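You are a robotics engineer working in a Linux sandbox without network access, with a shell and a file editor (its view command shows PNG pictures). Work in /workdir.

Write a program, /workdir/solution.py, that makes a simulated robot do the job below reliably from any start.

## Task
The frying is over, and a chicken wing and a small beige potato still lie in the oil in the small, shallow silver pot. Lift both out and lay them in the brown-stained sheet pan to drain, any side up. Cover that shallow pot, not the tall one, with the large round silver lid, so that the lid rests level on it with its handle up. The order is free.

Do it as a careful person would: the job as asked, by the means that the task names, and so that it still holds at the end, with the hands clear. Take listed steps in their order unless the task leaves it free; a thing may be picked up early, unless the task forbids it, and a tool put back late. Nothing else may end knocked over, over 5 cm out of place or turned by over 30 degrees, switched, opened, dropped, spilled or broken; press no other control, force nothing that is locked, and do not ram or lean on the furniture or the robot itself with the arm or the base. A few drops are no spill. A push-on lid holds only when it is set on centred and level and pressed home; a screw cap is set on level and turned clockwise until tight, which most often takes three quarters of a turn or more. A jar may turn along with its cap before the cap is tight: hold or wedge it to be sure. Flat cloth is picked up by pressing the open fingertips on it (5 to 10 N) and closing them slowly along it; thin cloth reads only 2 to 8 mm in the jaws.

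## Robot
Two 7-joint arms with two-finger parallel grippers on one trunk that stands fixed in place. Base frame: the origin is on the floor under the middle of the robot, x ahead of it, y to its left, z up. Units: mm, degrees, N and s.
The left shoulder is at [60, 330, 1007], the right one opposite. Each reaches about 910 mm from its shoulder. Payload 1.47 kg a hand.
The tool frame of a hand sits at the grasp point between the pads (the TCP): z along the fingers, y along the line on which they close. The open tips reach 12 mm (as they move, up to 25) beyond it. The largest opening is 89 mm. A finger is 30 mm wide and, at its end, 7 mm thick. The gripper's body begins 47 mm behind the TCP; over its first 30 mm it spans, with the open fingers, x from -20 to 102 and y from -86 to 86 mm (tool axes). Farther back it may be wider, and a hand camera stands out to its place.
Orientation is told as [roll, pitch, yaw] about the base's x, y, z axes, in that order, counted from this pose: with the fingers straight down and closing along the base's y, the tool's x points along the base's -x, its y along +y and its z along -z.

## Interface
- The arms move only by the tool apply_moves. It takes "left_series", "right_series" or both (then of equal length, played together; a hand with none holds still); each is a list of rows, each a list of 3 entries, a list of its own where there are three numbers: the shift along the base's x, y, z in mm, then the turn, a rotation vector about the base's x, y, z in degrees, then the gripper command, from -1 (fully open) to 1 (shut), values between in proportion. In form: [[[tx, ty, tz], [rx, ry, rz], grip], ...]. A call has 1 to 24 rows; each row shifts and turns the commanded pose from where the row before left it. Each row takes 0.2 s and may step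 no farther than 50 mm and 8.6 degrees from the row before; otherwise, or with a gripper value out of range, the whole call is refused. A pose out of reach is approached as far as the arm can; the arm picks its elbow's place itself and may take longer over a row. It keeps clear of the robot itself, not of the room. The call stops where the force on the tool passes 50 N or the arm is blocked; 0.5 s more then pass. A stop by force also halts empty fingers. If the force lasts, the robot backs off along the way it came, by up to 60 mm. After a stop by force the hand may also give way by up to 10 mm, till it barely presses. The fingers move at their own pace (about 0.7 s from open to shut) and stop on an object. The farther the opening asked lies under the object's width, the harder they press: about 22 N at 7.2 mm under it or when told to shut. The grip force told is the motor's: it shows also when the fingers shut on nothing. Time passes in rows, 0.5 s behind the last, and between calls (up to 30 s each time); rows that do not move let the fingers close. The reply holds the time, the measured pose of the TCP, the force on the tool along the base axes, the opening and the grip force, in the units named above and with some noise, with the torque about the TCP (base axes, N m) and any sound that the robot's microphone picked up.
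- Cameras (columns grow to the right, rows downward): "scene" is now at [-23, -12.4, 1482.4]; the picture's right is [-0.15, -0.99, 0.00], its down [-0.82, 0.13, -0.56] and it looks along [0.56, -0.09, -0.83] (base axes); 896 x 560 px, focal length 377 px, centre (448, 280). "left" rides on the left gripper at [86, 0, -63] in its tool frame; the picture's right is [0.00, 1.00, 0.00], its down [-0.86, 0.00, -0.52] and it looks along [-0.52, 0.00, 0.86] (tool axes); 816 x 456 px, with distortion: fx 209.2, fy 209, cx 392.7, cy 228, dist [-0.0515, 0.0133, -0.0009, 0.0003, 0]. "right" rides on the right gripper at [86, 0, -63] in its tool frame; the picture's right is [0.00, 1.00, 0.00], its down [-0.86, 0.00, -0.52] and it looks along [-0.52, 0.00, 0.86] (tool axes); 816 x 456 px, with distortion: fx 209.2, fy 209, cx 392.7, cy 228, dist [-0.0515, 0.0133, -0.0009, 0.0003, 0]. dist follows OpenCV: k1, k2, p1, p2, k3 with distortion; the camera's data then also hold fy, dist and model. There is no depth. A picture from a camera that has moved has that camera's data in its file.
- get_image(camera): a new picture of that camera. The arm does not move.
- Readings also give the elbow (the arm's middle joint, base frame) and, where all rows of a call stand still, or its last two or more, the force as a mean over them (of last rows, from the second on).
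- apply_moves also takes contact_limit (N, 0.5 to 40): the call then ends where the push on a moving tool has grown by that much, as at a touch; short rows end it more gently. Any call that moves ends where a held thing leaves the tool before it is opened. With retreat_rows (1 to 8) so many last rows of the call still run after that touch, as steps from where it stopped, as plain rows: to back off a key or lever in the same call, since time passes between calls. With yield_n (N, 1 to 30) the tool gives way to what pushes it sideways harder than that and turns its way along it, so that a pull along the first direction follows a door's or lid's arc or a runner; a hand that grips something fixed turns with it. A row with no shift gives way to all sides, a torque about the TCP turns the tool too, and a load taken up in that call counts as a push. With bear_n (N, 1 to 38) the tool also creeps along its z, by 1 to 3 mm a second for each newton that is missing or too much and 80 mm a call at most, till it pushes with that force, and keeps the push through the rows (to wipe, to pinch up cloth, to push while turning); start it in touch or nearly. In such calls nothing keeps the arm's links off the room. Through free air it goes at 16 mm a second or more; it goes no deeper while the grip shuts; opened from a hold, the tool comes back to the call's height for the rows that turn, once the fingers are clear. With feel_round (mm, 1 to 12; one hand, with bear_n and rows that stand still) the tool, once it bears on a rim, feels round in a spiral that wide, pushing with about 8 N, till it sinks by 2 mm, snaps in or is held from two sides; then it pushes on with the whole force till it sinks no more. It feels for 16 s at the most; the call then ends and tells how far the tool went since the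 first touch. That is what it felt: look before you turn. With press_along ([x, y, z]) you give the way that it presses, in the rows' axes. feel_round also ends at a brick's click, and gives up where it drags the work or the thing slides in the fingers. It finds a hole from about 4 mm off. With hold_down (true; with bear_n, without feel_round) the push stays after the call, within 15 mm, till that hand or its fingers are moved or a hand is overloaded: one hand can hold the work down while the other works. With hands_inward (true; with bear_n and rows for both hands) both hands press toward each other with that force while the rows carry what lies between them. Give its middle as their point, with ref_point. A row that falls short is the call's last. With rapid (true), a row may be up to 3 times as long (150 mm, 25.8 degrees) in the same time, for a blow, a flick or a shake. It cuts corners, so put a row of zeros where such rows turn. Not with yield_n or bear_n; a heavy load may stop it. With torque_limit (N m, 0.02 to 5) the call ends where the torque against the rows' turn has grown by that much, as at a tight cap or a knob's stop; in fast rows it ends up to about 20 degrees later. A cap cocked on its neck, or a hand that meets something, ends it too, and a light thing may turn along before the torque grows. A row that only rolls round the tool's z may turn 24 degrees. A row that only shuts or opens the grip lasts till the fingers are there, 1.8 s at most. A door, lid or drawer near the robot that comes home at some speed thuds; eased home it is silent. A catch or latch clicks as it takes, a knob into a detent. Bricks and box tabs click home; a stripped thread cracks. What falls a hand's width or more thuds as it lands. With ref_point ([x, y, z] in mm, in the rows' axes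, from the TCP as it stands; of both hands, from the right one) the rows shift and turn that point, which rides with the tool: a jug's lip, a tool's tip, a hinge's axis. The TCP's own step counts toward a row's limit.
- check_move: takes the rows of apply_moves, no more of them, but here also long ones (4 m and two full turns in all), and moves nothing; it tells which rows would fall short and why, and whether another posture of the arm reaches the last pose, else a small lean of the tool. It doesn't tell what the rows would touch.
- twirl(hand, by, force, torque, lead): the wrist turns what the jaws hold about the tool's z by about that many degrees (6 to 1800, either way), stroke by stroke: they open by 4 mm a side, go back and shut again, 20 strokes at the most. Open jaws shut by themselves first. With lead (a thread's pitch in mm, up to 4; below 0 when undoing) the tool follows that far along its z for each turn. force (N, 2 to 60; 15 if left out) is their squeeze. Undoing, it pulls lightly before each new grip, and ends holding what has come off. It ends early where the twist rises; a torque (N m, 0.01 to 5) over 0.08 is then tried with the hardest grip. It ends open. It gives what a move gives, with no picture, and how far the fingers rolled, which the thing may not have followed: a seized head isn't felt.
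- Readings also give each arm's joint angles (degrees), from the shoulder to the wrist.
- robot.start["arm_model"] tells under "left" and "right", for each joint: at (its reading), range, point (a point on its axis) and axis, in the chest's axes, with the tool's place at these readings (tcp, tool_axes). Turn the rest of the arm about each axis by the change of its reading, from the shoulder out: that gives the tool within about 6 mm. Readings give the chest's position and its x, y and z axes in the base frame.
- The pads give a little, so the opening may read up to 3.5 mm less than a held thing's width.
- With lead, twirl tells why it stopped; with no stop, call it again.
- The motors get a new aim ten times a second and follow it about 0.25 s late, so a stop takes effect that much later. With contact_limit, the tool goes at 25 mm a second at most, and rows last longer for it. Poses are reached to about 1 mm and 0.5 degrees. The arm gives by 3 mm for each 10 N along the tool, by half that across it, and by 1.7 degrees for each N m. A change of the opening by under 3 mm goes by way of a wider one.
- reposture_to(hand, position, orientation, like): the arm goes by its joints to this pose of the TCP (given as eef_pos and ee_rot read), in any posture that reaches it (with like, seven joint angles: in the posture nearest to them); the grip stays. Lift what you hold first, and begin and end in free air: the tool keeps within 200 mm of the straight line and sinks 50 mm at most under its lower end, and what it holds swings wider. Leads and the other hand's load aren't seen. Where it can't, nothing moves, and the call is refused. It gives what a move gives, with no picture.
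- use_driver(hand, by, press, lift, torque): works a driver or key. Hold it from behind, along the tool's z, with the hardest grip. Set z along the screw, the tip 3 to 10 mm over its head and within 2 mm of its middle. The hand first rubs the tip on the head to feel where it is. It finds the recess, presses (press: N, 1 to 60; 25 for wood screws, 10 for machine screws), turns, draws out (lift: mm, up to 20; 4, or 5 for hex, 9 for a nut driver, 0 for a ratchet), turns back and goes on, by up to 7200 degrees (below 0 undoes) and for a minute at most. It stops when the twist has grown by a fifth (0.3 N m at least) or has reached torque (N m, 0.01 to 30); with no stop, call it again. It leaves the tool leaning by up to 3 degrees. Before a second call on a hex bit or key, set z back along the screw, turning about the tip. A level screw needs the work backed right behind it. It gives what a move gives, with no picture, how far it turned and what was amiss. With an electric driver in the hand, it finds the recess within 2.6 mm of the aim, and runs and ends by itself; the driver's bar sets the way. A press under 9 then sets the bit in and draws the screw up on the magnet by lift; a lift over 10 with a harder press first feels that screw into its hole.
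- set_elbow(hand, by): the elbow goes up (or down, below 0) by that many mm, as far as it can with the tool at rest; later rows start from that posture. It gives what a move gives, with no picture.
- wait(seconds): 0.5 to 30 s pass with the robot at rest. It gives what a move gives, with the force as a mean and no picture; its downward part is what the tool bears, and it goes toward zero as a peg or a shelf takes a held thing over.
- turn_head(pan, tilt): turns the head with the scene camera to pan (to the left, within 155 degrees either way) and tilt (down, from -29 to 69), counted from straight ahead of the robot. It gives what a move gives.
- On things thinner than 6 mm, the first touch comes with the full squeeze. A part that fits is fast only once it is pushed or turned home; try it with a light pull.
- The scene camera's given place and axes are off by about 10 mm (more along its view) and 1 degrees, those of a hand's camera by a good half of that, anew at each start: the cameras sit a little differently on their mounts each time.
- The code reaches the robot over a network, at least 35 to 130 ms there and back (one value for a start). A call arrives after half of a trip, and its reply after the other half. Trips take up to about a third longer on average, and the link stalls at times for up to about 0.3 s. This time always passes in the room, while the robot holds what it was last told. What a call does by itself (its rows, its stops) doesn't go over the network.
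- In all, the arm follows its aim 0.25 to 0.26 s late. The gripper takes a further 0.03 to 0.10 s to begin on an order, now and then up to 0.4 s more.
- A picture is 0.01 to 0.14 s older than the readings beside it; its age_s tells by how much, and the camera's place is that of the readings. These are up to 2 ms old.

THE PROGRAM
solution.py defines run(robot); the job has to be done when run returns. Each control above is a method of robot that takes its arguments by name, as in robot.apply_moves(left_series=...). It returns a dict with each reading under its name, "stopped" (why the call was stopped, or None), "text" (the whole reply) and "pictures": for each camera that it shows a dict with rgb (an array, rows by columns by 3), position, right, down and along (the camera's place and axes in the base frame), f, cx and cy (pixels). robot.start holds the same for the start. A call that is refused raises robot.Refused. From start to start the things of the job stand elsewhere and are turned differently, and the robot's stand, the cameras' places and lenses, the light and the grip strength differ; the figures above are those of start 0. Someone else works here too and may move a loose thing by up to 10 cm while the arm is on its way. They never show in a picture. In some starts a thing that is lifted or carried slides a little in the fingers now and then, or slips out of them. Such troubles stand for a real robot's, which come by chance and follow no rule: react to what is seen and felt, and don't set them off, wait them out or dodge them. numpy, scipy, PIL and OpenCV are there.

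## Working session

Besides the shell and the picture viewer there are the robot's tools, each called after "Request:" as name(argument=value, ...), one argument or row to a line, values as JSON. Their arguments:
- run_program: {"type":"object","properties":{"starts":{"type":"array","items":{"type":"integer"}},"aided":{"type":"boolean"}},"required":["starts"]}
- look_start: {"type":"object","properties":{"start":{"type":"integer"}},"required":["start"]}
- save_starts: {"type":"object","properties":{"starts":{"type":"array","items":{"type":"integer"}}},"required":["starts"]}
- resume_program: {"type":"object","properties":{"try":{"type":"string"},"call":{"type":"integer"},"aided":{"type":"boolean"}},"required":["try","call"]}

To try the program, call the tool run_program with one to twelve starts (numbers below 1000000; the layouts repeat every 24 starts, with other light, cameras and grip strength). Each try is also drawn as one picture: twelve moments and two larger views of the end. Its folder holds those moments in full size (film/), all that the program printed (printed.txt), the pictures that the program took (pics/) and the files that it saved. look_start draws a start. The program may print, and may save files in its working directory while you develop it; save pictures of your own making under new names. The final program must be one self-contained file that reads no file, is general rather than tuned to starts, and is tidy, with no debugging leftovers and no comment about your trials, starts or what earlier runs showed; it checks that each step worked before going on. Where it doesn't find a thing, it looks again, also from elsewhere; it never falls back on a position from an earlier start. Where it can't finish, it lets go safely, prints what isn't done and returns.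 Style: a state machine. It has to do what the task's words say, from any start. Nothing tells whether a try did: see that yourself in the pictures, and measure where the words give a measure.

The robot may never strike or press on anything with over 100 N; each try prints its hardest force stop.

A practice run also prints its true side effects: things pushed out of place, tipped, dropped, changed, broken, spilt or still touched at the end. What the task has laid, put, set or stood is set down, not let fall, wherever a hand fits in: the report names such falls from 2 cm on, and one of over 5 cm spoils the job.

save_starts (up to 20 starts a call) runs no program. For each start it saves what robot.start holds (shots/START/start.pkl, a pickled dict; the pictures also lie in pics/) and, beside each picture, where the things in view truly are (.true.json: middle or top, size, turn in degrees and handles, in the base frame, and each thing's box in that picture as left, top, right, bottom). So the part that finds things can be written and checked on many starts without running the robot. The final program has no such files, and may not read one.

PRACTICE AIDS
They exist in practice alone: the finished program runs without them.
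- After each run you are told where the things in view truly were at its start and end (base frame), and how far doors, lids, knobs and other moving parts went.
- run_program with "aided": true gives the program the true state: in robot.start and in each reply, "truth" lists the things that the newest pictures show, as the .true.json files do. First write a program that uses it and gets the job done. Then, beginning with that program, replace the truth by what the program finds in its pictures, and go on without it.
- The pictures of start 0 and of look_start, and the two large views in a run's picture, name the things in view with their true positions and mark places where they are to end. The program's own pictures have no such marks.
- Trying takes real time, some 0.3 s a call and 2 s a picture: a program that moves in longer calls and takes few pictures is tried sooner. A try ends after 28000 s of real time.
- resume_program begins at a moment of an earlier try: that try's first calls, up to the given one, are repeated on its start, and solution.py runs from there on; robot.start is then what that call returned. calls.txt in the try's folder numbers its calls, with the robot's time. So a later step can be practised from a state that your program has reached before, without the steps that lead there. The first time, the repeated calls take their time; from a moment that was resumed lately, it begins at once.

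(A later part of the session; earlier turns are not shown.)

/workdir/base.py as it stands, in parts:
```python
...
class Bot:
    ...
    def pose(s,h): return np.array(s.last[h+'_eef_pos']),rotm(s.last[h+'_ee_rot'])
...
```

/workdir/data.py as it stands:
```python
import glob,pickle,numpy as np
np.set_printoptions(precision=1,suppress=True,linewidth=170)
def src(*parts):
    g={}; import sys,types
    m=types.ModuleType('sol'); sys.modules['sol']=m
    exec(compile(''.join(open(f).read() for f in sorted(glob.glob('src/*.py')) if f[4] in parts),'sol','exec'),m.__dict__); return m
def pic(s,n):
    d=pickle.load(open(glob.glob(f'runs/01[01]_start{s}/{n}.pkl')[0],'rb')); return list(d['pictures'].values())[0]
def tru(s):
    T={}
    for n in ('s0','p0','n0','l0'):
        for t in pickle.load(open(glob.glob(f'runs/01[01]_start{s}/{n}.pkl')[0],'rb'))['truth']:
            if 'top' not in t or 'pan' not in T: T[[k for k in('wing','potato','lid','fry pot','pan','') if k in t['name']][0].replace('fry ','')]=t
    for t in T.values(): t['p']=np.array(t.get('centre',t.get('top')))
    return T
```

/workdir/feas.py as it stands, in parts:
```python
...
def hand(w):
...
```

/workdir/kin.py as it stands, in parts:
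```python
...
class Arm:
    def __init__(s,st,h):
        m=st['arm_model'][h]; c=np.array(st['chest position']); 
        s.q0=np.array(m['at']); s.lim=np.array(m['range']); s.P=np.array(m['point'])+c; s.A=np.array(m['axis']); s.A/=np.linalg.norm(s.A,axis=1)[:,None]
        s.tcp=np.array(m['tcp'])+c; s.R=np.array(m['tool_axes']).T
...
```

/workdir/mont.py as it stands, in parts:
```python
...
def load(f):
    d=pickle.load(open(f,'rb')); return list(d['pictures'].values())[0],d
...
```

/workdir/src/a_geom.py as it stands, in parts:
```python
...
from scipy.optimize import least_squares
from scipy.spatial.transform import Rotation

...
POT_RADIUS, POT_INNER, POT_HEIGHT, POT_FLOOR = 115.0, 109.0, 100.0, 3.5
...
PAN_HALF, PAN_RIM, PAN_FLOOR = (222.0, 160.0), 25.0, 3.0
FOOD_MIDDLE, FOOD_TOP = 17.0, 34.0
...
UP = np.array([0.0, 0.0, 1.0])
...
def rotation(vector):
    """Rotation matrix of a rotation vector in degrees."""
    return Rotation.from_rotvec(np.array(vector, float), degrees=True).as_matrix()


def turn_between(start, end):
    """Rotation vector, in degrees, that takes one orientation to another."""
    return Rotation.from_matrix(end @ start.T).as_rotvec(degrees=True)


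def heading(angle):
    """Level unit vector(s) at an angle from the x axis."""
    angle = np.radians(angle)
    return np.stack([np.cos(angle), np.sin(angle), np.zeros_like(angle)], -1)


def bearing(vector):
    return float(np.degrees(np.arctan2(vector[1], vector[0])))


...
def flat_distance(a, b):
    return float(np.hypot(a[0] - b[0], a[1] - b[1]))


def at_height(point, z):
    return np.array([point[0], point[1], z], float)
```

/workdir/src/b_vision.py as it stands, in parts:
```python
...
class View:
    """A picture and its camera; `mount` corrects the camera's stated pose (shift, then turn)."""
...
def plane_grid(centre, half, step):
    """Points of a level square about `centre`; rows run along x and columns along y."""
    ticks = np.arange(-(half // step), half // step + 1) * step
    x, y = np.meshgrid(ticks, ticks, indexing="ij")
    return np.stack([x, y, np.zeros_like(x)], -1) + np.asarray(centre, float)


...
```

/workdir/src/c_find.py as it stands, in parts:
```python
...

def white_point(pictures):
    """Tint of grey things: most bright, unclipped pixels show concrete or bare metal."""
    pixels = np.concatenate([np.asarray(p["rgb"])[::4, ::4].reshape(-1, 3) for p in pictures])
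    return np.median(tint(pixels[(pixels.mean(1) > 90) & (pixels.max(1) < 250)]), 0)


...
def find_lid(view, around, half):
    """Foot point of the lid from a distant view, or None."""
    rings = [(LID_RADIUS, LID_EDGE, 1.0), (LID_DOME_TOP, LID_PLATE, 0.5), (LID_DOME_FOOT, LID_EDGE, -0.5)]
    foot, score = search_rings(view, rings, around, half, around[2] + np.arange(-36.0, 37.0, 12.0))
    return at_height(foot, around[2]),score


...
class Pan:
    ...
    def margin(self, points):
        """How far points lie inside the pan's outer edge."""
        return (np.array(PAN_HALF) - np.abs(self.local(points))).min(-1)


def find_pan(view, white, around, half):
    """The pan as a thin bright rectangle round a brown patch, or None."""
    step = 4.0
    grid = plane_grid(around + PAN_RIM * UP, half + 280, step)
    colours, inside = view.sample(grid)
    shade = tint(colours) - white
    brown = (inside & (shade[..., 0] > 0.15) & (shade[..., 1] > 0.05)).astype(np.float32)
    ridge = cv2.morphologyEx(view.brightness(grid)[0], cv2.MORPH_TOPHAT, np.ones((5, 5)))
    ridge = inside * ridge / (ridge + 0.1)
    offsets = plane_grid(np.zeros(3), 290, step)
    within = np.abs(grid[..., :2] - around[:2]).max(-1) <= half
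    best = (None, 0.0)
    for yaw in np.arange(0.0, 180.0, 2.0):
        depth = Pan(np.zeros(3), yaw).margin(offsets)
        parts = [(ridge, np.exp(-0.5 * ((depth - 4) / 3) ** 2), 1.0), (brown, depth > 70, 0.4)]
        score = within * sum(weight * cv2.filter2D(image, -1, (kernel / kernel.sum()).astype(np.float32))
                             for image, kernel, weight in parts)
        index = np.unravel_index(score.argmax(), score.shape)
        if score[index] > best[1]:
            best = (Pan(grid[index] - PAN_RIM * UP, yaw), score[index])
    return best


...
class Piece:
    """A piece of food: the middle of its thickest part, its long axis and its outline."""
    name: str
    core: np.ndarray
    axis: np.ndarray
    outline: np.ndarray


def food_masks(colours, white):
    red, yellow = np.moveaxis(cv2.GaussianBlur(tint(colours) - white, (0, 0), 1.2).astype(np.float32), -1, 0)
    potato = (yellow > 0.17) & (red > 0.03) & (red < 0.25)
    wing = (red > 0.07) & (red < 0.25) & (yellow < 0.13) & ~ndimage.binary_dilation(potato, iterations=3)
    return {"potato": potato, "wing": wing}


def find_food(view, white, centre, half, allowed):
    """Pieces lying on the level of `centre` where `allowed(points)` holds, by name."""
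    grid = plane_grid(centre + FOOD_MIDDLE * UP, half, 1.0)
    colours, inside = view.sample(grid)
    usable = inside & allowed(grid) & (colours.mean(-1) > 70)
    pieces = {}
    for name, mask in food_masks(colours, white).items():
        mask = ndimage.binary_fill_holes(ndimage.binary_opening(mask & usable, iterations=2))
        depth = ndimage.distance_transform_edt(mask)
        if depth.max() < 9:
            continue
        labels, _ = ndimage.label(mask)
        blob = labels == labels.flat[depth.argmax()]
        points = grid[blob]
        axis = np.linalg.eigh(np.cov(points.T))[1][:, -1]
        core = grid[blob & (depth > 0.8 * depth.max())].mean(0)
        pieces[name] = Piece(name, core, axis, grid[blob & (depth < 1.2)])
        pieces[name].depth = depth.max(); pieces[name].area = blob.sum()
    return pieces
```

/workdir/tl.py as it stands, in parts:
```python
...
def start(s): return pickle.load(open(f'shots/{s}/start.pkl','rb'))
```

```bash
cd /workdir; python - <<'E'
f='src/c_find.py'; s=open(f).read()
s=s.replace("return at_height(foot, around[2]),score","return at_height(foot, around[2]) if score > 0.7 else None")
s=s.replace("    best = (None, 0.0)\n    for yaw","    best = (None, 0.5)\n    for yaw").replace("score[index])\n    return best\n","score[index])\n    return best[0]\n")
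s=s.replace("        pieces[name].depth = depth.max(); pieces[name].area = blob.sum()\n","")
s=s.replace('''    potato = (yellow > 0.17) & (red > 0.03) & (red < 0.25)
    wing = (red > 0.07) & (red < 0.25) &''','''    clipped = colours[..., 0] > 250
    potato = (yellow > 0.17) & (yellow < 0.45) & (clipped | (red > 0.03)) & (red < 0.25)
    wing = (red > np.where(clipped, 0.04, 0.07)) & (red < 0.25) &''')
s=s.replace('''    """A piece of food: the middle of its thickest part, its long axis and its outline."""
    name: str
    core: np.ndarray
    axis: np.ndarray
''','''    """A piece of food: the middle of its thickest part, and its outline at that height."""
    name: str
    core: np.ndarray
''').replace('''        points = grid[blob]
        axis = np.linalg.eigh(np.cov(points.T))[1][:, -1]
''','').replace("Piece(name, core, axis, ","Piece(name, core, ")
open(f,'w').write(s)
E
cat > src/d_hand.py <<'E'
# ---------------------------------------------------------------------------- the hand

FULL_OPENING = 88.7
WRIST_REACH = 638.0
CAMERA_PLACE = np.array([86.0, 0.0, -63.0])
CAMERA_ALONG, CAMERA_UPWARD = np.array([-0.517, 0.0, 0.856]), np.array([0.856, 0.0, 0.517])
STRAIGHT_DOWN = np.diag([1.0, -1.0, -1.0])
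ZERO_ANGLES = np.diag([-1.0, 1.0, -1.0])


class Trouble(Exception):
    """A step did not go as planned."""


def tool_frame(direction, lean, yaw=None):
    """Tool axes with the fingers leaning toward `direction` and the camera facing `yaw`."""
    yaw = direction if yaw is None else yaw
    return rotation(-lean * heading(direction + 90.0)) @ rotation(yaw * UP) @ STRAIGHT_DOWN


def finger_tip(opening):
    """How far the tips reach beyond the TCP; they advance as the fingers close."""
    return np.sqrt(55.0 ** 2 - (opening / 2 - 9.0) ** 2) - 30.0


def box_points(*spans):
    """Points on the faces of a box."""
    ticks = [np.linspace(low, high, 2 + int((high - low) / 8)) for low, high in spans]
    points = np.stack(np.meshgrid(*ticks), -1).reshape(-1, 3)
    return points[np.isclose(points[..., None], spans).any((1, 2))]


def hand_points(opening):
    """Points on the surface of the gripper and its camera, in the tool frame."""
    tip, half = finger_tip(opening), opening / 2
    knuckle = [np.interp(opening, [0, 56, 89], path) for path in ([53, 78, 88], [-38, -52, -67])]
    links = np.vstack([np.linspace([half + 14, tip - 42], knuckle, 8),
                       np.linspace(knuckle, [50, knuckle[1] - 28], 6)])
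    finger = np.vstack([box_points((-15, 15), (half, half + 7), (tip - 40, tip)),
                        box_points((-8, 8), (half + 7, half + 14), (tip - 40, tip - 12)),
                        [(x, y, z) for x in (-8, 8) for y, z in links]])
    section = heading(np.arange(0.0, 360.0, 12.0))
    section = np.sign(section) * np.abs(section) ** 0.55
    body = [section * [np.interp(back, [47, 77, 150], [22, 28, 39]), 52, 0] - back * UP
            for back in range(47, 190, 8)]
    camera = box_points((-14, 14), (-14, 14), (-28, 0)) @ [CAMERA_UPWARD, [0, 1, 0], CAMERA_ALONG]
    return np.vstack([finger, finger * [1, -1, 1], *body, camera + CAMERA_PLACE,
                      box_points((-64, -32), (-20, 20), (-124, -80))])


class Hand:
    """One arm. Its paths circle the shoulder and never turn the wrist through its limit."""

    def __init__(self, robot, side):
        self.robot, self.side = robot, side
        self.reading = robot.start
        model = robot.start["arm_model"][side]
        self.shoulder = np.array(robot.start["chest position"]) + model["point"][0]
        self.base_sense = np.sign(model["axis"][0][2])
        self.grip = -1.0
        self.mount = np.zeros(6)

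    @property
    def position(self):
        return np.array(self.reading[f"{self.side}_eef_pos"], float)

    @property
    def frame(self):
        angles = self.reading[f"{self.side}_ee_rot"]
        return Rotation.from_euler("xyz", angles, degrees=True).as_matrix() @ ZERO_ANGLES

    @property
    def opening(self):
        return self.reading[f"{self.side}_gripper_width"]

    def bearing_to(self, point):
        return bearing(point - self.shoulder)

    def distance_to(self, point):
        return flat_distance(point, self.shoulder)

    def overreach(self, position, frame):
        """By how much poses lie beyond the arm's reach; negative where they are within it."""
        fingers = frame[..., 2]
        flange = position - 247.0 * fingers - self.shoulder
        along = np.sum(flange * fingers, -1)
        aside = np.sqrt(np.maximum(np.sum(flange ** 2, -1) - along ** 2, 0.0))
        return np.hypot(along, aside - 76.0) - WRIST_REACH

    def least_lean(self, position):
        """Smallest outward lean of the fingers that brings the TCP to a place."""
        direction = self.bearing_to(position)
        return next((lean for lean in range(0, 60) if self.overreach(position, tool_frame(direction, lean)) < 0), 60)

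    def to_polar(self, position, frame):
        angle = self.bearing_to(position)
        local = rotation(-angle * UP) @ frame
        swing = np.cross(-UP, local[:, 2])
        swing *= np.degrees(np.arccos(np.clip(-local[2, 2], -1, 1))) / max(np.linalg.norm(swing), 1e-9)
        twist = bearing(rotation(-swing) @ local[:, 0])
        return np.array([self.distance_to(position), angle, position[2], *swing[:2], twist])

    def from_polar(self, polar):
        radius, angle, z, swing_x, swing_y, twist = polar
        frame = rotation(angle * UP) @ rotation([swing_x, swing_y, 0]) @ rotation(twist * UP) @ STRAIGHT_DOWN
        return at_height(self.shoulder + radius * heading(angle), z), frame

    def rows(self, start, end, step):
        """Rows from one pose (position, frame) to another."""
        count = 1
        while True:
            poses = [self.from_polar(p) for p in np.linspace(self.to_polar(*start), self.to_polar(*end), count + 1)]
            rows = [(b[0] - a[0], turn_between(a[1], b[1])) for a, b in zip(poses, poses[1:])]
            excess = max(max(np.linalg.norm(shift) / step, np.linalg.norm(turn) / 8.0) for shift, turn in rows)
            if excess <= 1:
                return [[shift.tolist(), turn.tolist(), self.grip] for shift, turn in rows]
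            count = int(np.ceil(count * excess))

    def still_row(self):
        return [[0.0, 0.0, 0.0], [0.0, 0.0, 0.0], self.grip]

    def play(self, rows, **options):
        """Play rows; returns why they were stopped, or None."""
        for first in range(0, len(rows), 24):
            self.reading = self.robot.apply_moves(**{f"{self.side}_series": rows[first:first + 24]}, **options)
            if self.reading["stopped"]:
                return self.reading["stopped"]
        return None

    def move(self, position, frame=None, step=45.0, **options):
        """Move through free air."""
        frame = self.frame if frame is None else frame
        rows = self.rows((self.position, self.frame), (position, frame), step)
        stopped = self.play(rows + [self.still_row()], **options)
        if stopped:
            raise Trouble(f"the move was stopped: {stopped}")
        if np.linalg.norm(self.position - position) > 15:
            raise Trouble("the move fell short")

    def feel_toward(self, position, force, step):
        """Move until something is touched; returns whether it was."""
        rows = self.rows((self.position, self.frame), (position, self.frame), step)
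        return bool(self.play(rows, contact_limit=force))

    def rise_to(self, z, step=45.0):
        if self.position[2] < z - 2:
            self.move(at_height(self.position, z), step=step)

    def open_to(self, opening):
        grip = float(np.clip(1 - 2 * opening / FULL_OPENING, -1, 1))
        if grip != self.grip:
            self.grip = grip
            self.play([self.still_row()])

    def park_pose(self):
        angle = 75.0 if self.side == "left" else -75.0
        return self.shoulder + 330 * heading(angle) + 230 * UP, tool_frame(angle, 0)

    def unwind(self):
        """Swing out to the side, high over everything, into an elbow-up posture."""
        position, frame = self.park_pose()
        self.rise_to(position[2])
        angles = Rotation.from_matrix(frame @ ZERO_ANGLES).as_euler("xyz", degrees=True)
        like = [self.base_sense * self.bearing_to(position), -15.0, 0.0, 85.0, 0.0, 100.0, 0.0]
        self.reading = self.robot.reposture_to(hand=self.side, position=position.tolist(),
                                               orientation=angles.tolist(), like=like)

    def can_reach(self, *poses):
        """Whether the arm can pass through these poses in turn."""
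        poses = [(self.position, self.frame), *poses]
        rows = [row for start, end in zip(poses, poses[1:]) for row in self.rows(start, end, 45.0)]
        groups = np.array_split(np.arange(len(rows)), min(len(rows), 24))
        long_rows = []
        for group in groups:
            turn = np.eye(3)
            for index in group:
                turn = rotation(rows[index][1]) @ turn
            shift = np.sum([rows[index][0] for index in group], 0)
            long_rows.append([shift.tolist(), turn_between(np.eye(3), turn).tolist(), self.grip])
        reply = self.robot.check_move(**{f"{self.side}_series": long_rows})
        return f"{self.side} hand would fall short" not in reply

    def look(self):
        return View(self.robot.get_image(camera=self.side)["pictures"][self.side], self.mount)

    def look_at(self, target, frame, distance, ahead=0.2):
        """Picture of a point from a distance; `ahead` moves it up the picture, off the fingers."""
        position = target - frame @ (distance * (CAMERA_ALONG + ahead * CAMERA_UPWARD) + CAMERA_PLACE)
        outward = heading(self.bearing_to(target))
        position += outward * max(0.0, 330.0 - (position - self.shoulder) @ outward)
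        for _ in range(3):
            position -= outward * max(0.0, self.overreach(position, frame))
        self.open_to(FULL_OPENING)
        self.move(position, frame)
        return self.look()


E
cat > src/e_plan.py <<'E'
# ---------------------------------------------------------------------------- planning

def candidate_frames(direction):
    """Orientations worth trying at a place that lies in this direction from the shoulder."""
    sets = np.array([(aside, lean, twist) for lean in range(0, 57, 4) for twist in range(-140, 141, 7)
                     for aside in (range(-60, 61, 15) if lean else [0])], float)
    swings = rotation(-sets[:, 1:2] * heading(direction + sets[:, 0] + 90.0))
    frames = swings @ rotation((direction + sets[:, 2:]) * UP) @ STRAIGHT_DOWN
    return frames, sets[:, 1], np.abs(sets[:, 2])


def placed(points, positions, frames):
    """Points of the tool frame in the base frame, for each pose."""
    return points @ np.swapaxes(frames, -1, -2) + positions[..., None, :]


def pot_clearance(points, pot):
    """Least distance of each set of points from the pot's wall."""
    aside = np.abs(np.hypot(points[..., 0] - pot[0], points[..., 1] - pot[1]) - (POT_RADIUS + POT_INNER) / 2)
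    aside -= (POT_RADIUS - POT_INNER) / 2
    above = points[..., 2] - pot[2] - POT_HEIGHT
    return np.where((aside > 0) & (above > 0), np.hypot(aside, above), np.maximum(aside, above)).min(-1)


@dataclass
class Grasp:
    piece: Piece
    position: np.ndarray
    frame: np.ndarray
    width: float
    opening: float
    clearance: float
    merit: float


def pinch(piece, frames):
    """For each frame: the point between the pads' contacts, their distance, and their skew."""
    across = frames[:, :, 1] * [1, 1, 0]
    across /= np.linalg.norm(across, axis=1, keepdims=True)
    along = np.cross(UP, across)
    u, v = ((piece.outline - piece.core) @ axis.T for axis in (across, along))
    extents, contacts = [], []
    for sign in (1, -1):
        out = np.where(np.abs(v) < 22, sign * u, -100.0)
        touching = out > out.max(0) - 1.2
        extents.append(out.max(0))
        contacts.append((v * touching).sum(0) / touching.sum(0))
    width = extents[0] + extents[1]
    middle = piece.core + across * (extents[0] - extents[1])[:, None] / 2
    middle += along * (contacts[0] + contacts[1])[:, None] / 2
    return middle, width, np.degrees(np.arctan2(np.abs(contacts[0] - contacts[1]), width))


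def plan_grasp(hand, piece, neighbours, pot):
    """The grasp that best keeps off the pot and other food, reaching down to the piece's floor."""
    frames, leans, twists = candidate_frames(hand.bearing_to(piece.core))
    middles, widths, skews = pinch(piece, frames)
    tilts = np.degrees(np.arcsin(np.abs(frames[:, 2, 1])))
    corner = 15 * np.abs(frames[:, 2, 0]) + (widths / 2 + 7) * np.abs(frames[:, 2, 1])
    depth = np.maximum((FOOD_MIDDLE - 1 - corner) / -frames[:, 2, 2], 4.0)
    tips = middles + frames[:, :, 2] * depth[:, None]
    tips[:, 2] = piece.core[2] - FOOD_MIDDLE + 1 + corner
    positions = tips - frames[:, :, 2] * finger_tip(np.minimum(widths, FULL_OPENING))[:, None]
    usable = (tilts < 15) & (skews < 20) & (widths < 64) & (hand.overreach(positions, frames) < 0)
    openings = np.round((widths + 22) / 4) * 4
    best = None
    for opening in np.unique(openings[usable]):
        group = np.flatnonzero(usable & (openings == opening))
        shape = np.vstack([hand_points(opening), hand_points(opening - 24)])
        clearance = pot_clearance(placed(shape, positions[group], frames[group]), pot)
        fingers = placed(shape[shape[:, 2] > -5][::2], positions[group], frames[group])
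        for other in neighbours:
            gaps = cKDTree(other.outline).query(fingers * [1, 1, 0] + other.core[2] * UP)[0].min(1)
            clearance = np.minimum(clearance, gaps + 5)
        merits = (np.minimum(clearance, 18) - 0.25 * skews[group] - 0.3 * tilts[group]
                  - 0.04 * leans[group] - 0.01 * twists[group] - 0.1 * widths[group])
        top = merits.argmax()
        if best is None or merits[top] > best.merit:
            index = group[top]
            best = Grasp(piece, positions[index], frames[index], widths[index], opening, clearance[top], merits[top])
    return best


def plan_drag(hand, piece, travel, pot):
    """Pose in which the shut fingers rest on top of a piece and can draw it along, or None."""
    frames, leans, twists = candidate_frames(hand.bearing_to(piece.core))
    edge = np.outer(-15 * np.clip(frames[:, 2, 0] / 0.1, -1, 1), [1, 0, 0]) + finger_tip(0.0) * UP
    positions = piece.core + (FOOD_TOP - FOOD_MIDDLE) * UP - np.einsum("nij,nj->ni", frames, edge)
    usable = np.abs(frames[:, 2, 1]) < 0.06
    for end in (positions, positions + travel):
        usable &= hand.overreach(end, frames) < 0
    if not usable.any():
        return None
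    positions, frames = positions[usable], frames[usable]
    clearance = np.minimum(*(pot_clearance(placed(hand_points(0.0), end, frames), pot)
                             for end in (positions, positions + travel)))
    index = np.argmax(np.minimum(clearance, 15) - 0.1 * leans[usable] - 0.02 * twists[usable])
    return (positions[index], frames[index]) if clearance[index] > 0 else None


def plan_lay(hand, held, pan, taken, pot):
    """Pose in which a held piece (given in the tool frame) meets the pan's floor, or None."""
    spots = plane_grid(pan.centre + PAN_FLOOR * UP, 280, 12.0).reshape(-1, 3)
    spots = spots[pan.margin(spots) > 75]
    for other in taken:
        spots = spots[np.linalg.norm((spots - other)[:, :2], axis=1) > 115]
    frames, leans, twists = candidate_frames(hand.bearing_to(pan.centre))
    level = np.abs(frames[:, 2, 1]) < 0.2
    frames, leans, twists = frames[level], leans[level], twists[level]
    cores = frames @ held.core
    outlines = placed(held.outline[::6], -cores, frames)
    gripper = placed(hand_points(hand.opening), -cores, frames)[..., 2].min(1)
    heights = np.max([np.full(len(frames), FOOD_MIDDLE), 6 - outlines[..., 2].min(1), -gripper], 0)
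    positions = spots[:, None] + heights[:, None] * UP - cores
    margins = pan.margin(spots[:, None, None] + outlines).min(-1)
    costs = (heights + 0.1 * np.ptp(outlines[..., 2], axis=1) + 0.02 * twists + 0.03 * leans
             + 0.25 * np.maximum(75 - margins, 0) + 0.02 * np.linalg.norm(spots - pot, axis=1)[:, None])
    costs[(hand.overreach(positions, frames) > -3) | (margins < 42)] = np.inf
    if not np.isfinite(costs).any():
        return None
    spot, index = np.unravel_index(costs.argmin(), costs.shape)
    return positions[spot, index], frames[index]


E
sed -i 's/^from scipy.spatial.transform/from scipy.spatial import cKDTree\nfrom scipy.spatial.transform/' src/a_geom.py
cat > t6.py <<'E'
from data import *
import time,types
m=src('a','b','c','d','e'); M=pickle.load(open('mounts.pkl','rb'))
st=pickle.load(open('shots/0/start.pkl','rb')) 
print(len(m.hand_points(50.)))
def desc(h,p,F):
    q=h.to_polar(p,F); return np.r_[q[0],q[2],-q[4],q[3],q[5]].round()
for s in (0,1,2,4,8,14):
    T=tru(s); W=m.white_point([pic(s,f'p{i}') for i in range(4)])
    h=m.Hand(types.SimpleNamespace(start=st),'left' if T['pot']['p'][1]>0 else 'right'); pot=m.at_height(T['pot']['p'],752)
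    F=m.find_food(m.View(pic(s,'p0'),M[s]),W,pot+[0,0,3.5],110,lambda g:np.linalg.norm((g-pot)[...,:2],axis=-1)<108)
    if s==14:
        d=-68*m.heading(h.bearing_to(pot)); pot=pot+d
        for f in F.values(): f.core+=d; f.outline+=d
    pan=m.Pan(m.at_height(T['pan']['p'],752),T['pan']['yaw']+90); taken=[]
    for k,f in F.items():
      for sh in ((0,) if k=='potato' else (0,1)):
        if sh:
            d=(pot+10*m.heading(h.bearing_to(pot))-f.core)*[1,1,0]; r=m.plan_drag(h,f,d/.8,pot); print('   drag',d,r and desc(h,*r)); f.core+=d; f.outline+=d
        t=time.time(); g=m.plan_grasp(h,f,[F['wing']] if k=='potato' else [],pot); t=time.time()-t
        if g is None: print(s,k,None); continue
        held=m.Piece(k,(f.core-g.position)@g.frame,(f.outline-g.position)@g.frame); h.reading=dict(st); h.reading[h.side+'_gripper_width']=g.width-3
        t2=time.time(); L=m.plan_lay(h,held,pan,taken,pot); t2=time.time()-t2; c=L[0]+L[1]@held.core
        if k=='potato': taken.append(c)
        print(s,k,desc(h,g.position,g.frame),'w',round(g.width),g.opening,'cl',round(g.clearance,1),round(g.merit,1),round(t,1),'lay',desc(h,*L),pan.local(c).round(),round(c[2]-755),round(t2,1))
E
ls shots | head -30 | tr '\n' ' '; python t6.py
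```

```text
0 1 10 11 12 13 14 15 16 17 18 19 2 20 21 22 23 24 25 26 27 3 4 48 49 5 6 7 8 9 1108
0 potato [805. 784.  24. -14. -28.] w 47 68.0 cl 23.1 10.3 0.1 lay [730. 784.  28.   5.  11.] [118. -53.] 17 1.5
0 wing [743. 784.   8.   9.  56.] w 36 60.0 cl -2.4 -8.5 0.0 lay [728. 784.  12.  -3.   1.] [ 8. -9.] 17 1.0
   drag [ 29.5 -43.4  -0. ] [747. 818.  21. -12. -35.]
0 wing [778. 789.  19.   5.  63.] w 36 60.0 cl 19.5 7.9 0.0 lay [728. 789.  11. -11.   1.] [ 8. -9.] 17 1.1
1 potato [814. 785.  28. -16. -28.] w 47 68.0 cl 18.4 9.5 0.0 lay [796. 784.  32.   5.   9.] [118. -53.] 17 0.9
1 wing [762. 785.  14.  14.  49.] w 36 56.0 cl -3.0 -8.6 0.0 lay [788. 785.  20.  -0.  -0.] [ -9. -25.] 17 1.1
   drag [ 28.9 -41.5  -0. ] [766. 818.  24. -14. -35.]
1 wing [792. 789.  20.   0.  49.] w 36 60.0 cl 20.4 6.8 0.0 lay [766. 789.  14.   8.  71.] [ -1. -51.] 17 0.9
2 potato [785. 784.  21. -12. -28.] w 48 72.0 cl 22.3 10.9 0.1 lay [689. 783.  24.   5.  11.] [118. -53.] 17 1.4
2 wing [719. 784.   6.  10.  63.] w 36 56.0 cl -2.0 -7.0 0.0 lay [682. 783.  12.   0.   1.] [ 8. -9.] 17 0.9
   drag [ 29.3 -43.2  -0. ] [726. 817.  20.   0.  -7.]
2 wing [758. 786.  11.  11.  63.] w 36 56.0 cl 21.8 11.1 0.0 lay [769. 785.  16.  -3.   4.] [77. 58.] 17 1.0
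4 potato [834. 784.  35.  -9. -14.] w 48 72.0 cl 18.2 11.3 0.0 lay [588. 784.  35.   8.  13.] [119. -62.] 17 1.1
4 wing [755. 788.  12.  21. -98.] w 36 60.0 cl -2.9 -11.2 0.0 lay [657. 788.  11.  22. -94.] [97. 58.] 17 1.2
   drag [ 51.9 -13.4  -0. ] [758. 818.  31.  -8. -21.]
4 wing None
8 potato [785. 785.  21. -12. -35.] w 48 72.0 cl 21.7 10.5 0.1 lay [690. 784.  24.   5.  11.] [118. -53.] 17 0.9
8 wing [700. 777.   0.   0.  -6.] w 61 84.0 cl 3.9 -2.6 0.1 lay [632. 777.   0.   0.   3.] [ -1. -51.] 17 0.7
   drag [ 41.8 -31.   -0. ] [718. 817.  20.   0.   0.]
8 wing [761. 786.  14.  14.  56.] w 33 56.0 cl 23.3 10.8 0.1 lay [662. 785.  19.  -5.   1.] [ -1. -34.] 17 0.7
14 potato [806. 785.  28. -28. -49.] w 49 72.0 cl 12.4 3.4 0.0 lay [849. 784.  44.   6.   7.] [-103.   66.] 17 1.0
14 wing [766. 785.  14.   8.  42.] w 36 56.0 cl -2.9 -8.7 0.0 lay [ 839.  794.   39.   21. -141.] [24. 77.] 30 0.9
   drag [ 28.9 -39.5  -0. ] [772. 818.  23.  -6. -21.]
14 wing [790. 788.  19.   5.  42.] w 36 56.0 cl 17.5 9.9 0.0 lay [ 837.  798.   39.   21. -141.] [24. 77.] 31 0.9
```

```bash
cd /workdir; python - <<'E'
f='src/e_plan.py'; s=open(f).read()
a=s.index('def candidate_frames'); b=s.index('def placed')
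s=s[:a]+'''def candidate_frames(direction):
    """Orientations, with their lean and twist, for a place in this direction from the shoulder.

    In all of them the gripper's body and camera stay well above the fingertips.
    """
    sets = np.array([(aside, lean, twist) for lean in range(0, 57, 4) for twist in range(-140, 141, 7)
                     for aside in (range(-60, 61, 15) if lean else [0])], float)
    swings = rotation(-sets[:, 1:2] * heading(direction + sets[:, 0] + 90.0))
    frames = swings @ rotation((direction + sets[:, 2:]) * UP) @ STRAIGHT_DOWN
    shape = hand_points(50.0)
    heights = frames[:, 2] @ shape.T
    keep = heights[:, shape[:, 2] < -45].min(1) - heights[:, shape[:, 2] > 0].min(1) > 33
    return frames[keep], sets[keep, 1], np.abs(sets[keep, 2])


'''+s[b:]
s=s.replace("(tilts < 15) & (skews < 20)","(tilts < 21) & (skews < 22)")
s=s.replace('''def plan_lay(''','''def plan_shift(hand, piece, pot):
    """The travel toward the pot's middle after which a piece is best grasped, or None."""
    outward = heading(hand.bearing_to(pot))
    travels = [(pot + offset * outward - piece.core) * [1, 1, 0] for offset in (-16, -8, 0, 8, 16, 24)]
    grasps = [(plan_grasp(hand, piece.shifted(travel), [], pot), travel) for travel in travels]
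    grasps = [(grasp.merit, travel) for grasp, travel in grasps if grasp and grasp.clearance > ROOM + 2]
    return max(grasps, key=lambda pair: pair[0])[1] if grasps else None


def plan_lay(''')
s=s.replace("planning\n\n","planning\n\nROOM = 9.0\n\n\n",1)
open(f,'w').write(s)
f='src/c_find.py'; s=open(f).read()
s=s.replace('''    outline: np.ndarray
''','''    outline: np.ndarray

    def shifted(self, travel):
        return Piece(self.name, self.core + travel, self.outline + travel)
''')
open(f,'w').write(s)
s=open('t6.py').read().replace("d=(pot+10*m.heading(h.bearing_to(pot))-f.core)*[1,1,0];","d=m.plan_shift(h,f,pot);").replace("(0,1,2,4,8,14)","(0,1,2,4,14)"); open('t6.py','w').write(s)
E
python t6.py; python -c "
import pickle,pprint
st=pickle.load(open('shots/0/start.pkl','rb')); print(list(st)); print(st['arm_model']['right']['range'],st['arm_model']['right']['axis'][0],st['arm_model']['left']['axis'][0],st['arm_model']['right']['point'][:2])"; grep -h "repost\|reposture" runs/011_start12/calls.txt | head -3
```

```text
1108
0 potato [805. 784.  24. -14. -28.] w 47 68.0 cl 23.1 10.3 0.1 lay [730. 784.  28.   5.  11.] [118. -53.] 17 1.4
0 wing [743. 784.   8.   9.  56.] w 36 60.0 cl -2.4 -8.5 0.1 lay [728. 784.  12.  -3.   1.] [ 8. -9.] 17 0.9
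   drag [ 43.  -47.2  -0. ] [746. 818.  27.  -7. -21.]
0 wing [792. 789.  21.  12.  63.] w 36 60.0 cl 17.5 7.9 0.0 lay [725. 789.  19.  -5.   1.] [ 8. -9.] 17 1.0
1 potato [814. 785.  28. -16. -28.] w 47 68.0 cl 18.4 9.5 0.1 lay [796. 784.  32.   5.   9.] [118. -53.] 17 0.9
1 wing [762. 785.  14.  14.  49.] w 36 56.0 cl -3.0 -8.6 0.1 lay [788. 785.  20.  -0.  -0.] [ -9. -25.] 17 1.0
   drag [ 27.  -41.2  -0. ] [766. 818.  24. -14. -35.]
1 wing [790. 789.  20.   0.  56.] w 36 56.0 cl 17.9 7.8 0.0 lay [787. 789.  19.  -5.   7.] [ -9. -25.] 17 0.9
2 potato [785. 784.  21. -12. -28.] w 48 72.0 cl 22.3 10.9 0.1 lay [689. 783.  24.   5.  11.] [118. -53.] 17 1.0
2 wing [719. 784.   6.  10.  63.] w 36 56.0 cl -2.0 -7.0 0.1 lay [682. 783.  12.   0.   1.] [ 8. -9.] 17 0.9
   drag [ 27.4 -42.6  -0. ] [728. 817.  16.   0.  -7.]
2 wing [756. 786.  11.  11.  63.] w 36 56.0 cl 20.6 11.1 0.1 lay [769. 785.  16.  -3.   4.] [77. 58.] 17 1.0
4 potato [834. 784.  35.  -9. -14.] w 48 72.0 cl 18.2 11.3 0.0 lay [588. 784.  35.   8.  13.] [119. -62.] 17 1.0
4 wing [755. 788.  12.  21. -98.] w 36 60.0 cl -2.9 -11.2 0.1 lay [657. 788.  11.  22. -94.] [97. 58.] 17 1.1
['stopped', 'text', 't', 'left_eef_pos', 'left_ee_rot', 'left_contact_force', 'left_wrist_torque', 'left_gripper_width', 'left_grip_force', 'left_joint angles', 'left_elbow', 'right_eef_pos', 'right_ee_rot', 'right_contact_force', 'right_wrist_torque', 'right_gripper_width', 'right_grip_force', 'right_joint angles', 'right_elbow', 'chest position', 'chest axes', 'head pan, tilt', 'pictures', 'arm_model']
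[[-175.0, 175.0], [-116.0, 118.0], [-175.0, 175.0], [-3.0, 181.0], [-175.0, 175.0], [-95.0, 178.0], [-175.0, 175.0]] [0.0, 0.0, 1.0] [0.0, 0.0, -1.0] [[60.0, -330.0, 0.0], [60.0, -330.0, 0.0]]
1 3.4 s reposture_to
2 6.8 s reposture_toTraceback (most recent call last):
  File "/workdir/t6.py", line 19, in <module>
    d=m.plan_shift(h,f,pot); r=m.plan_drag(h,f,d/.8,pot); print('   drag',d,r and desc(h,*r)); f.core+=d; f.outline+=d
                                               ~^~~
TypeError: unsupported operand type(s) for /: 'NoneType' and 'float'
```

```bash
cd /workdir; cat > t7.py <<'E'
from data import *
import time,types
m=src('a','b','c','d','e'); M=pickle.load(open('mounts.pkl','rb'))
st=pickle.load(open('shots/0/start.pkl','rb')) 
def desc(h,p,F):
    q=h.to_polar(p,F); return np.r_[q[0],q[2],-q[4],q[3],q[5]].round()
s=4
T=tru(s); W=m.white_point([pic(s,f'p{i}') for i in range(4)])
h=m.Hand(types.SimpleNamespace(start=st),'left'); pot=m.at_height(T['pot']['p'],752)
f=m.find_food(m.View(pic(s,'p0'),M[s]),W,pot+[0,0,3.5],110,lambda g:np.linalg.norm((g-pot)[...,:2],axis=-1)<108)['wing']
out=m.heading(h.bearing_to(pot)); side=np.cross([0,0,1],out)
for pull in (0,25,50):
 for rot in (0,-15,15,30):
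  row=[]
  for off,lat in ((-16,0),(0,0),(16,0),(0,20),(0,-20)):
    P=pot-pull*out; c=m.at_height(P+off*out+lat*side,f.core[2]); q=m.Piece('wing',c,(f.outline-f.core)@m.rotation([0,0,rot]).T+c)
    g=m.plan_grasp(h,q,[],P); row.append(None if g is None else (round(g.clearance),round(g.merit),round(np.degrees(np.arcsin(abs(g.frame[2,1]))))))
  print(pull,rot,row)
E
python t7.py; ls runs | tr '\n' ' ' | cut -c1-400; for d in runs/00[5-9]_start4; do echo $d; grep -i "wing" $d/printed.txt | head -8 | cut -c1-250; done
```

```text
0 0 [(-3, -13, 16), (6, -5, 19), (-2, -19, 20), (7, -5, 19), (9, -3, 20)]
0 -15 [(-1, -11, 11), (11, -2, 18), (18, 2, 20), (7, -4, 13), (7, -4, 19)]
0 15 [(-2, -13, 18), (7, -7, 21), (0, -17, 20), (8, -3, 20), (7, -4, 19)]
0 30 [(-3, -11, 2), (10, -1, 18), (18, 2, 20), (6, -5, 19), (7, -4, 13)]
25 0 [(3, -7, 9), (15, 5, 13), (15, 4, 19), (14, 3, 12), (12, 2, 16)]
25 -15 [(5, -3, 5), (17, 8, 9), (18, 7, 19), (14, 5, 8), (16, 4, 16)]
25 15 [(2, -6, 10), (15, 5, 13), (16, 4, 18), (12, 2, 16), (14, 5, 12)]
25 30 [(5, -2, 5), (17, 8, 9), (20, 8, 16), (16, 6, 16), (14, 5, 8)]
50 0 [(8, 0, 4), (21, 9, 6), (20, 8, 13), (19, 10, 6), (18, 10, 8)]
50 -15 [(11, 5, 1), (23, 11, 4), (18, 9, 6), (19, 11, 1), (20, 9, 8)]
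50 15 [(7, 1, 5), (20, 11, 8), (20, 9, 13), (19, 11, 8), (19, 10, 6)]
50 30 [(11, 5, 1), (23, 11, 4), (17, 10, 8), (19, 11, 8), (19, 11, 1)]
003_start0 004_start0 005_start0 006_start4 007_start4 008_start4 009_start14 010_start0 010_start1 010_start10 010_start11 010_start2 010_start3 010_start4 010_start5 010_start6 010_start7 010_start8 010_start9 011_start12 011_start13 011_start14 011_start15 011_start16 011_start17 011_start18 011_start19 011_start20 011_start21 011_start22 011_start23 
runs/006_start4
{'name': 'chicken wing', 'centre': [838.0, 436.0, 771.0], 'size': [95.0, 37.0, 33.0], 'yaw': -86.0, 'tilt': 23, 'foot_top_z': [748.0, 794.0]}
{'name': 'chicken wing', 'centre': [838.0, 436.0, 771.0], 'size': [95.0, 37.0, 33.0], 'yaw': -86.0, 'tilt': 23, 'foot_top_z': [748.0, 794.0]}
runs/007_start4
{'name': 'chicken wing', 'centre': [856.0, 432.0, 771.0], 'size': [95.0, 37.0, 33.0], 'yaw': -91.0, 'tilt': 23, 'foot_top_z': [748.0, 794.0]}
runs/008_start4
[-0.6, 0.6, 0.6] {'name': 'chicken wing', 'centre': [857.0, 440.0, 771.0], 'size': [95.0, 37.0, 33.0], 'yaw': -70.0, 'tilt': 23, 'foot_top_z': [748.0, 794.0]}
{'name': 'chicken wing', 'centre': [857.0, 440.0, 771.0], 'size': [95.0, 37.0, 33.0], 'yaw': -70.0, 'tilt': 23, 'foot_top_z': [748.0, 794.0]}
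```

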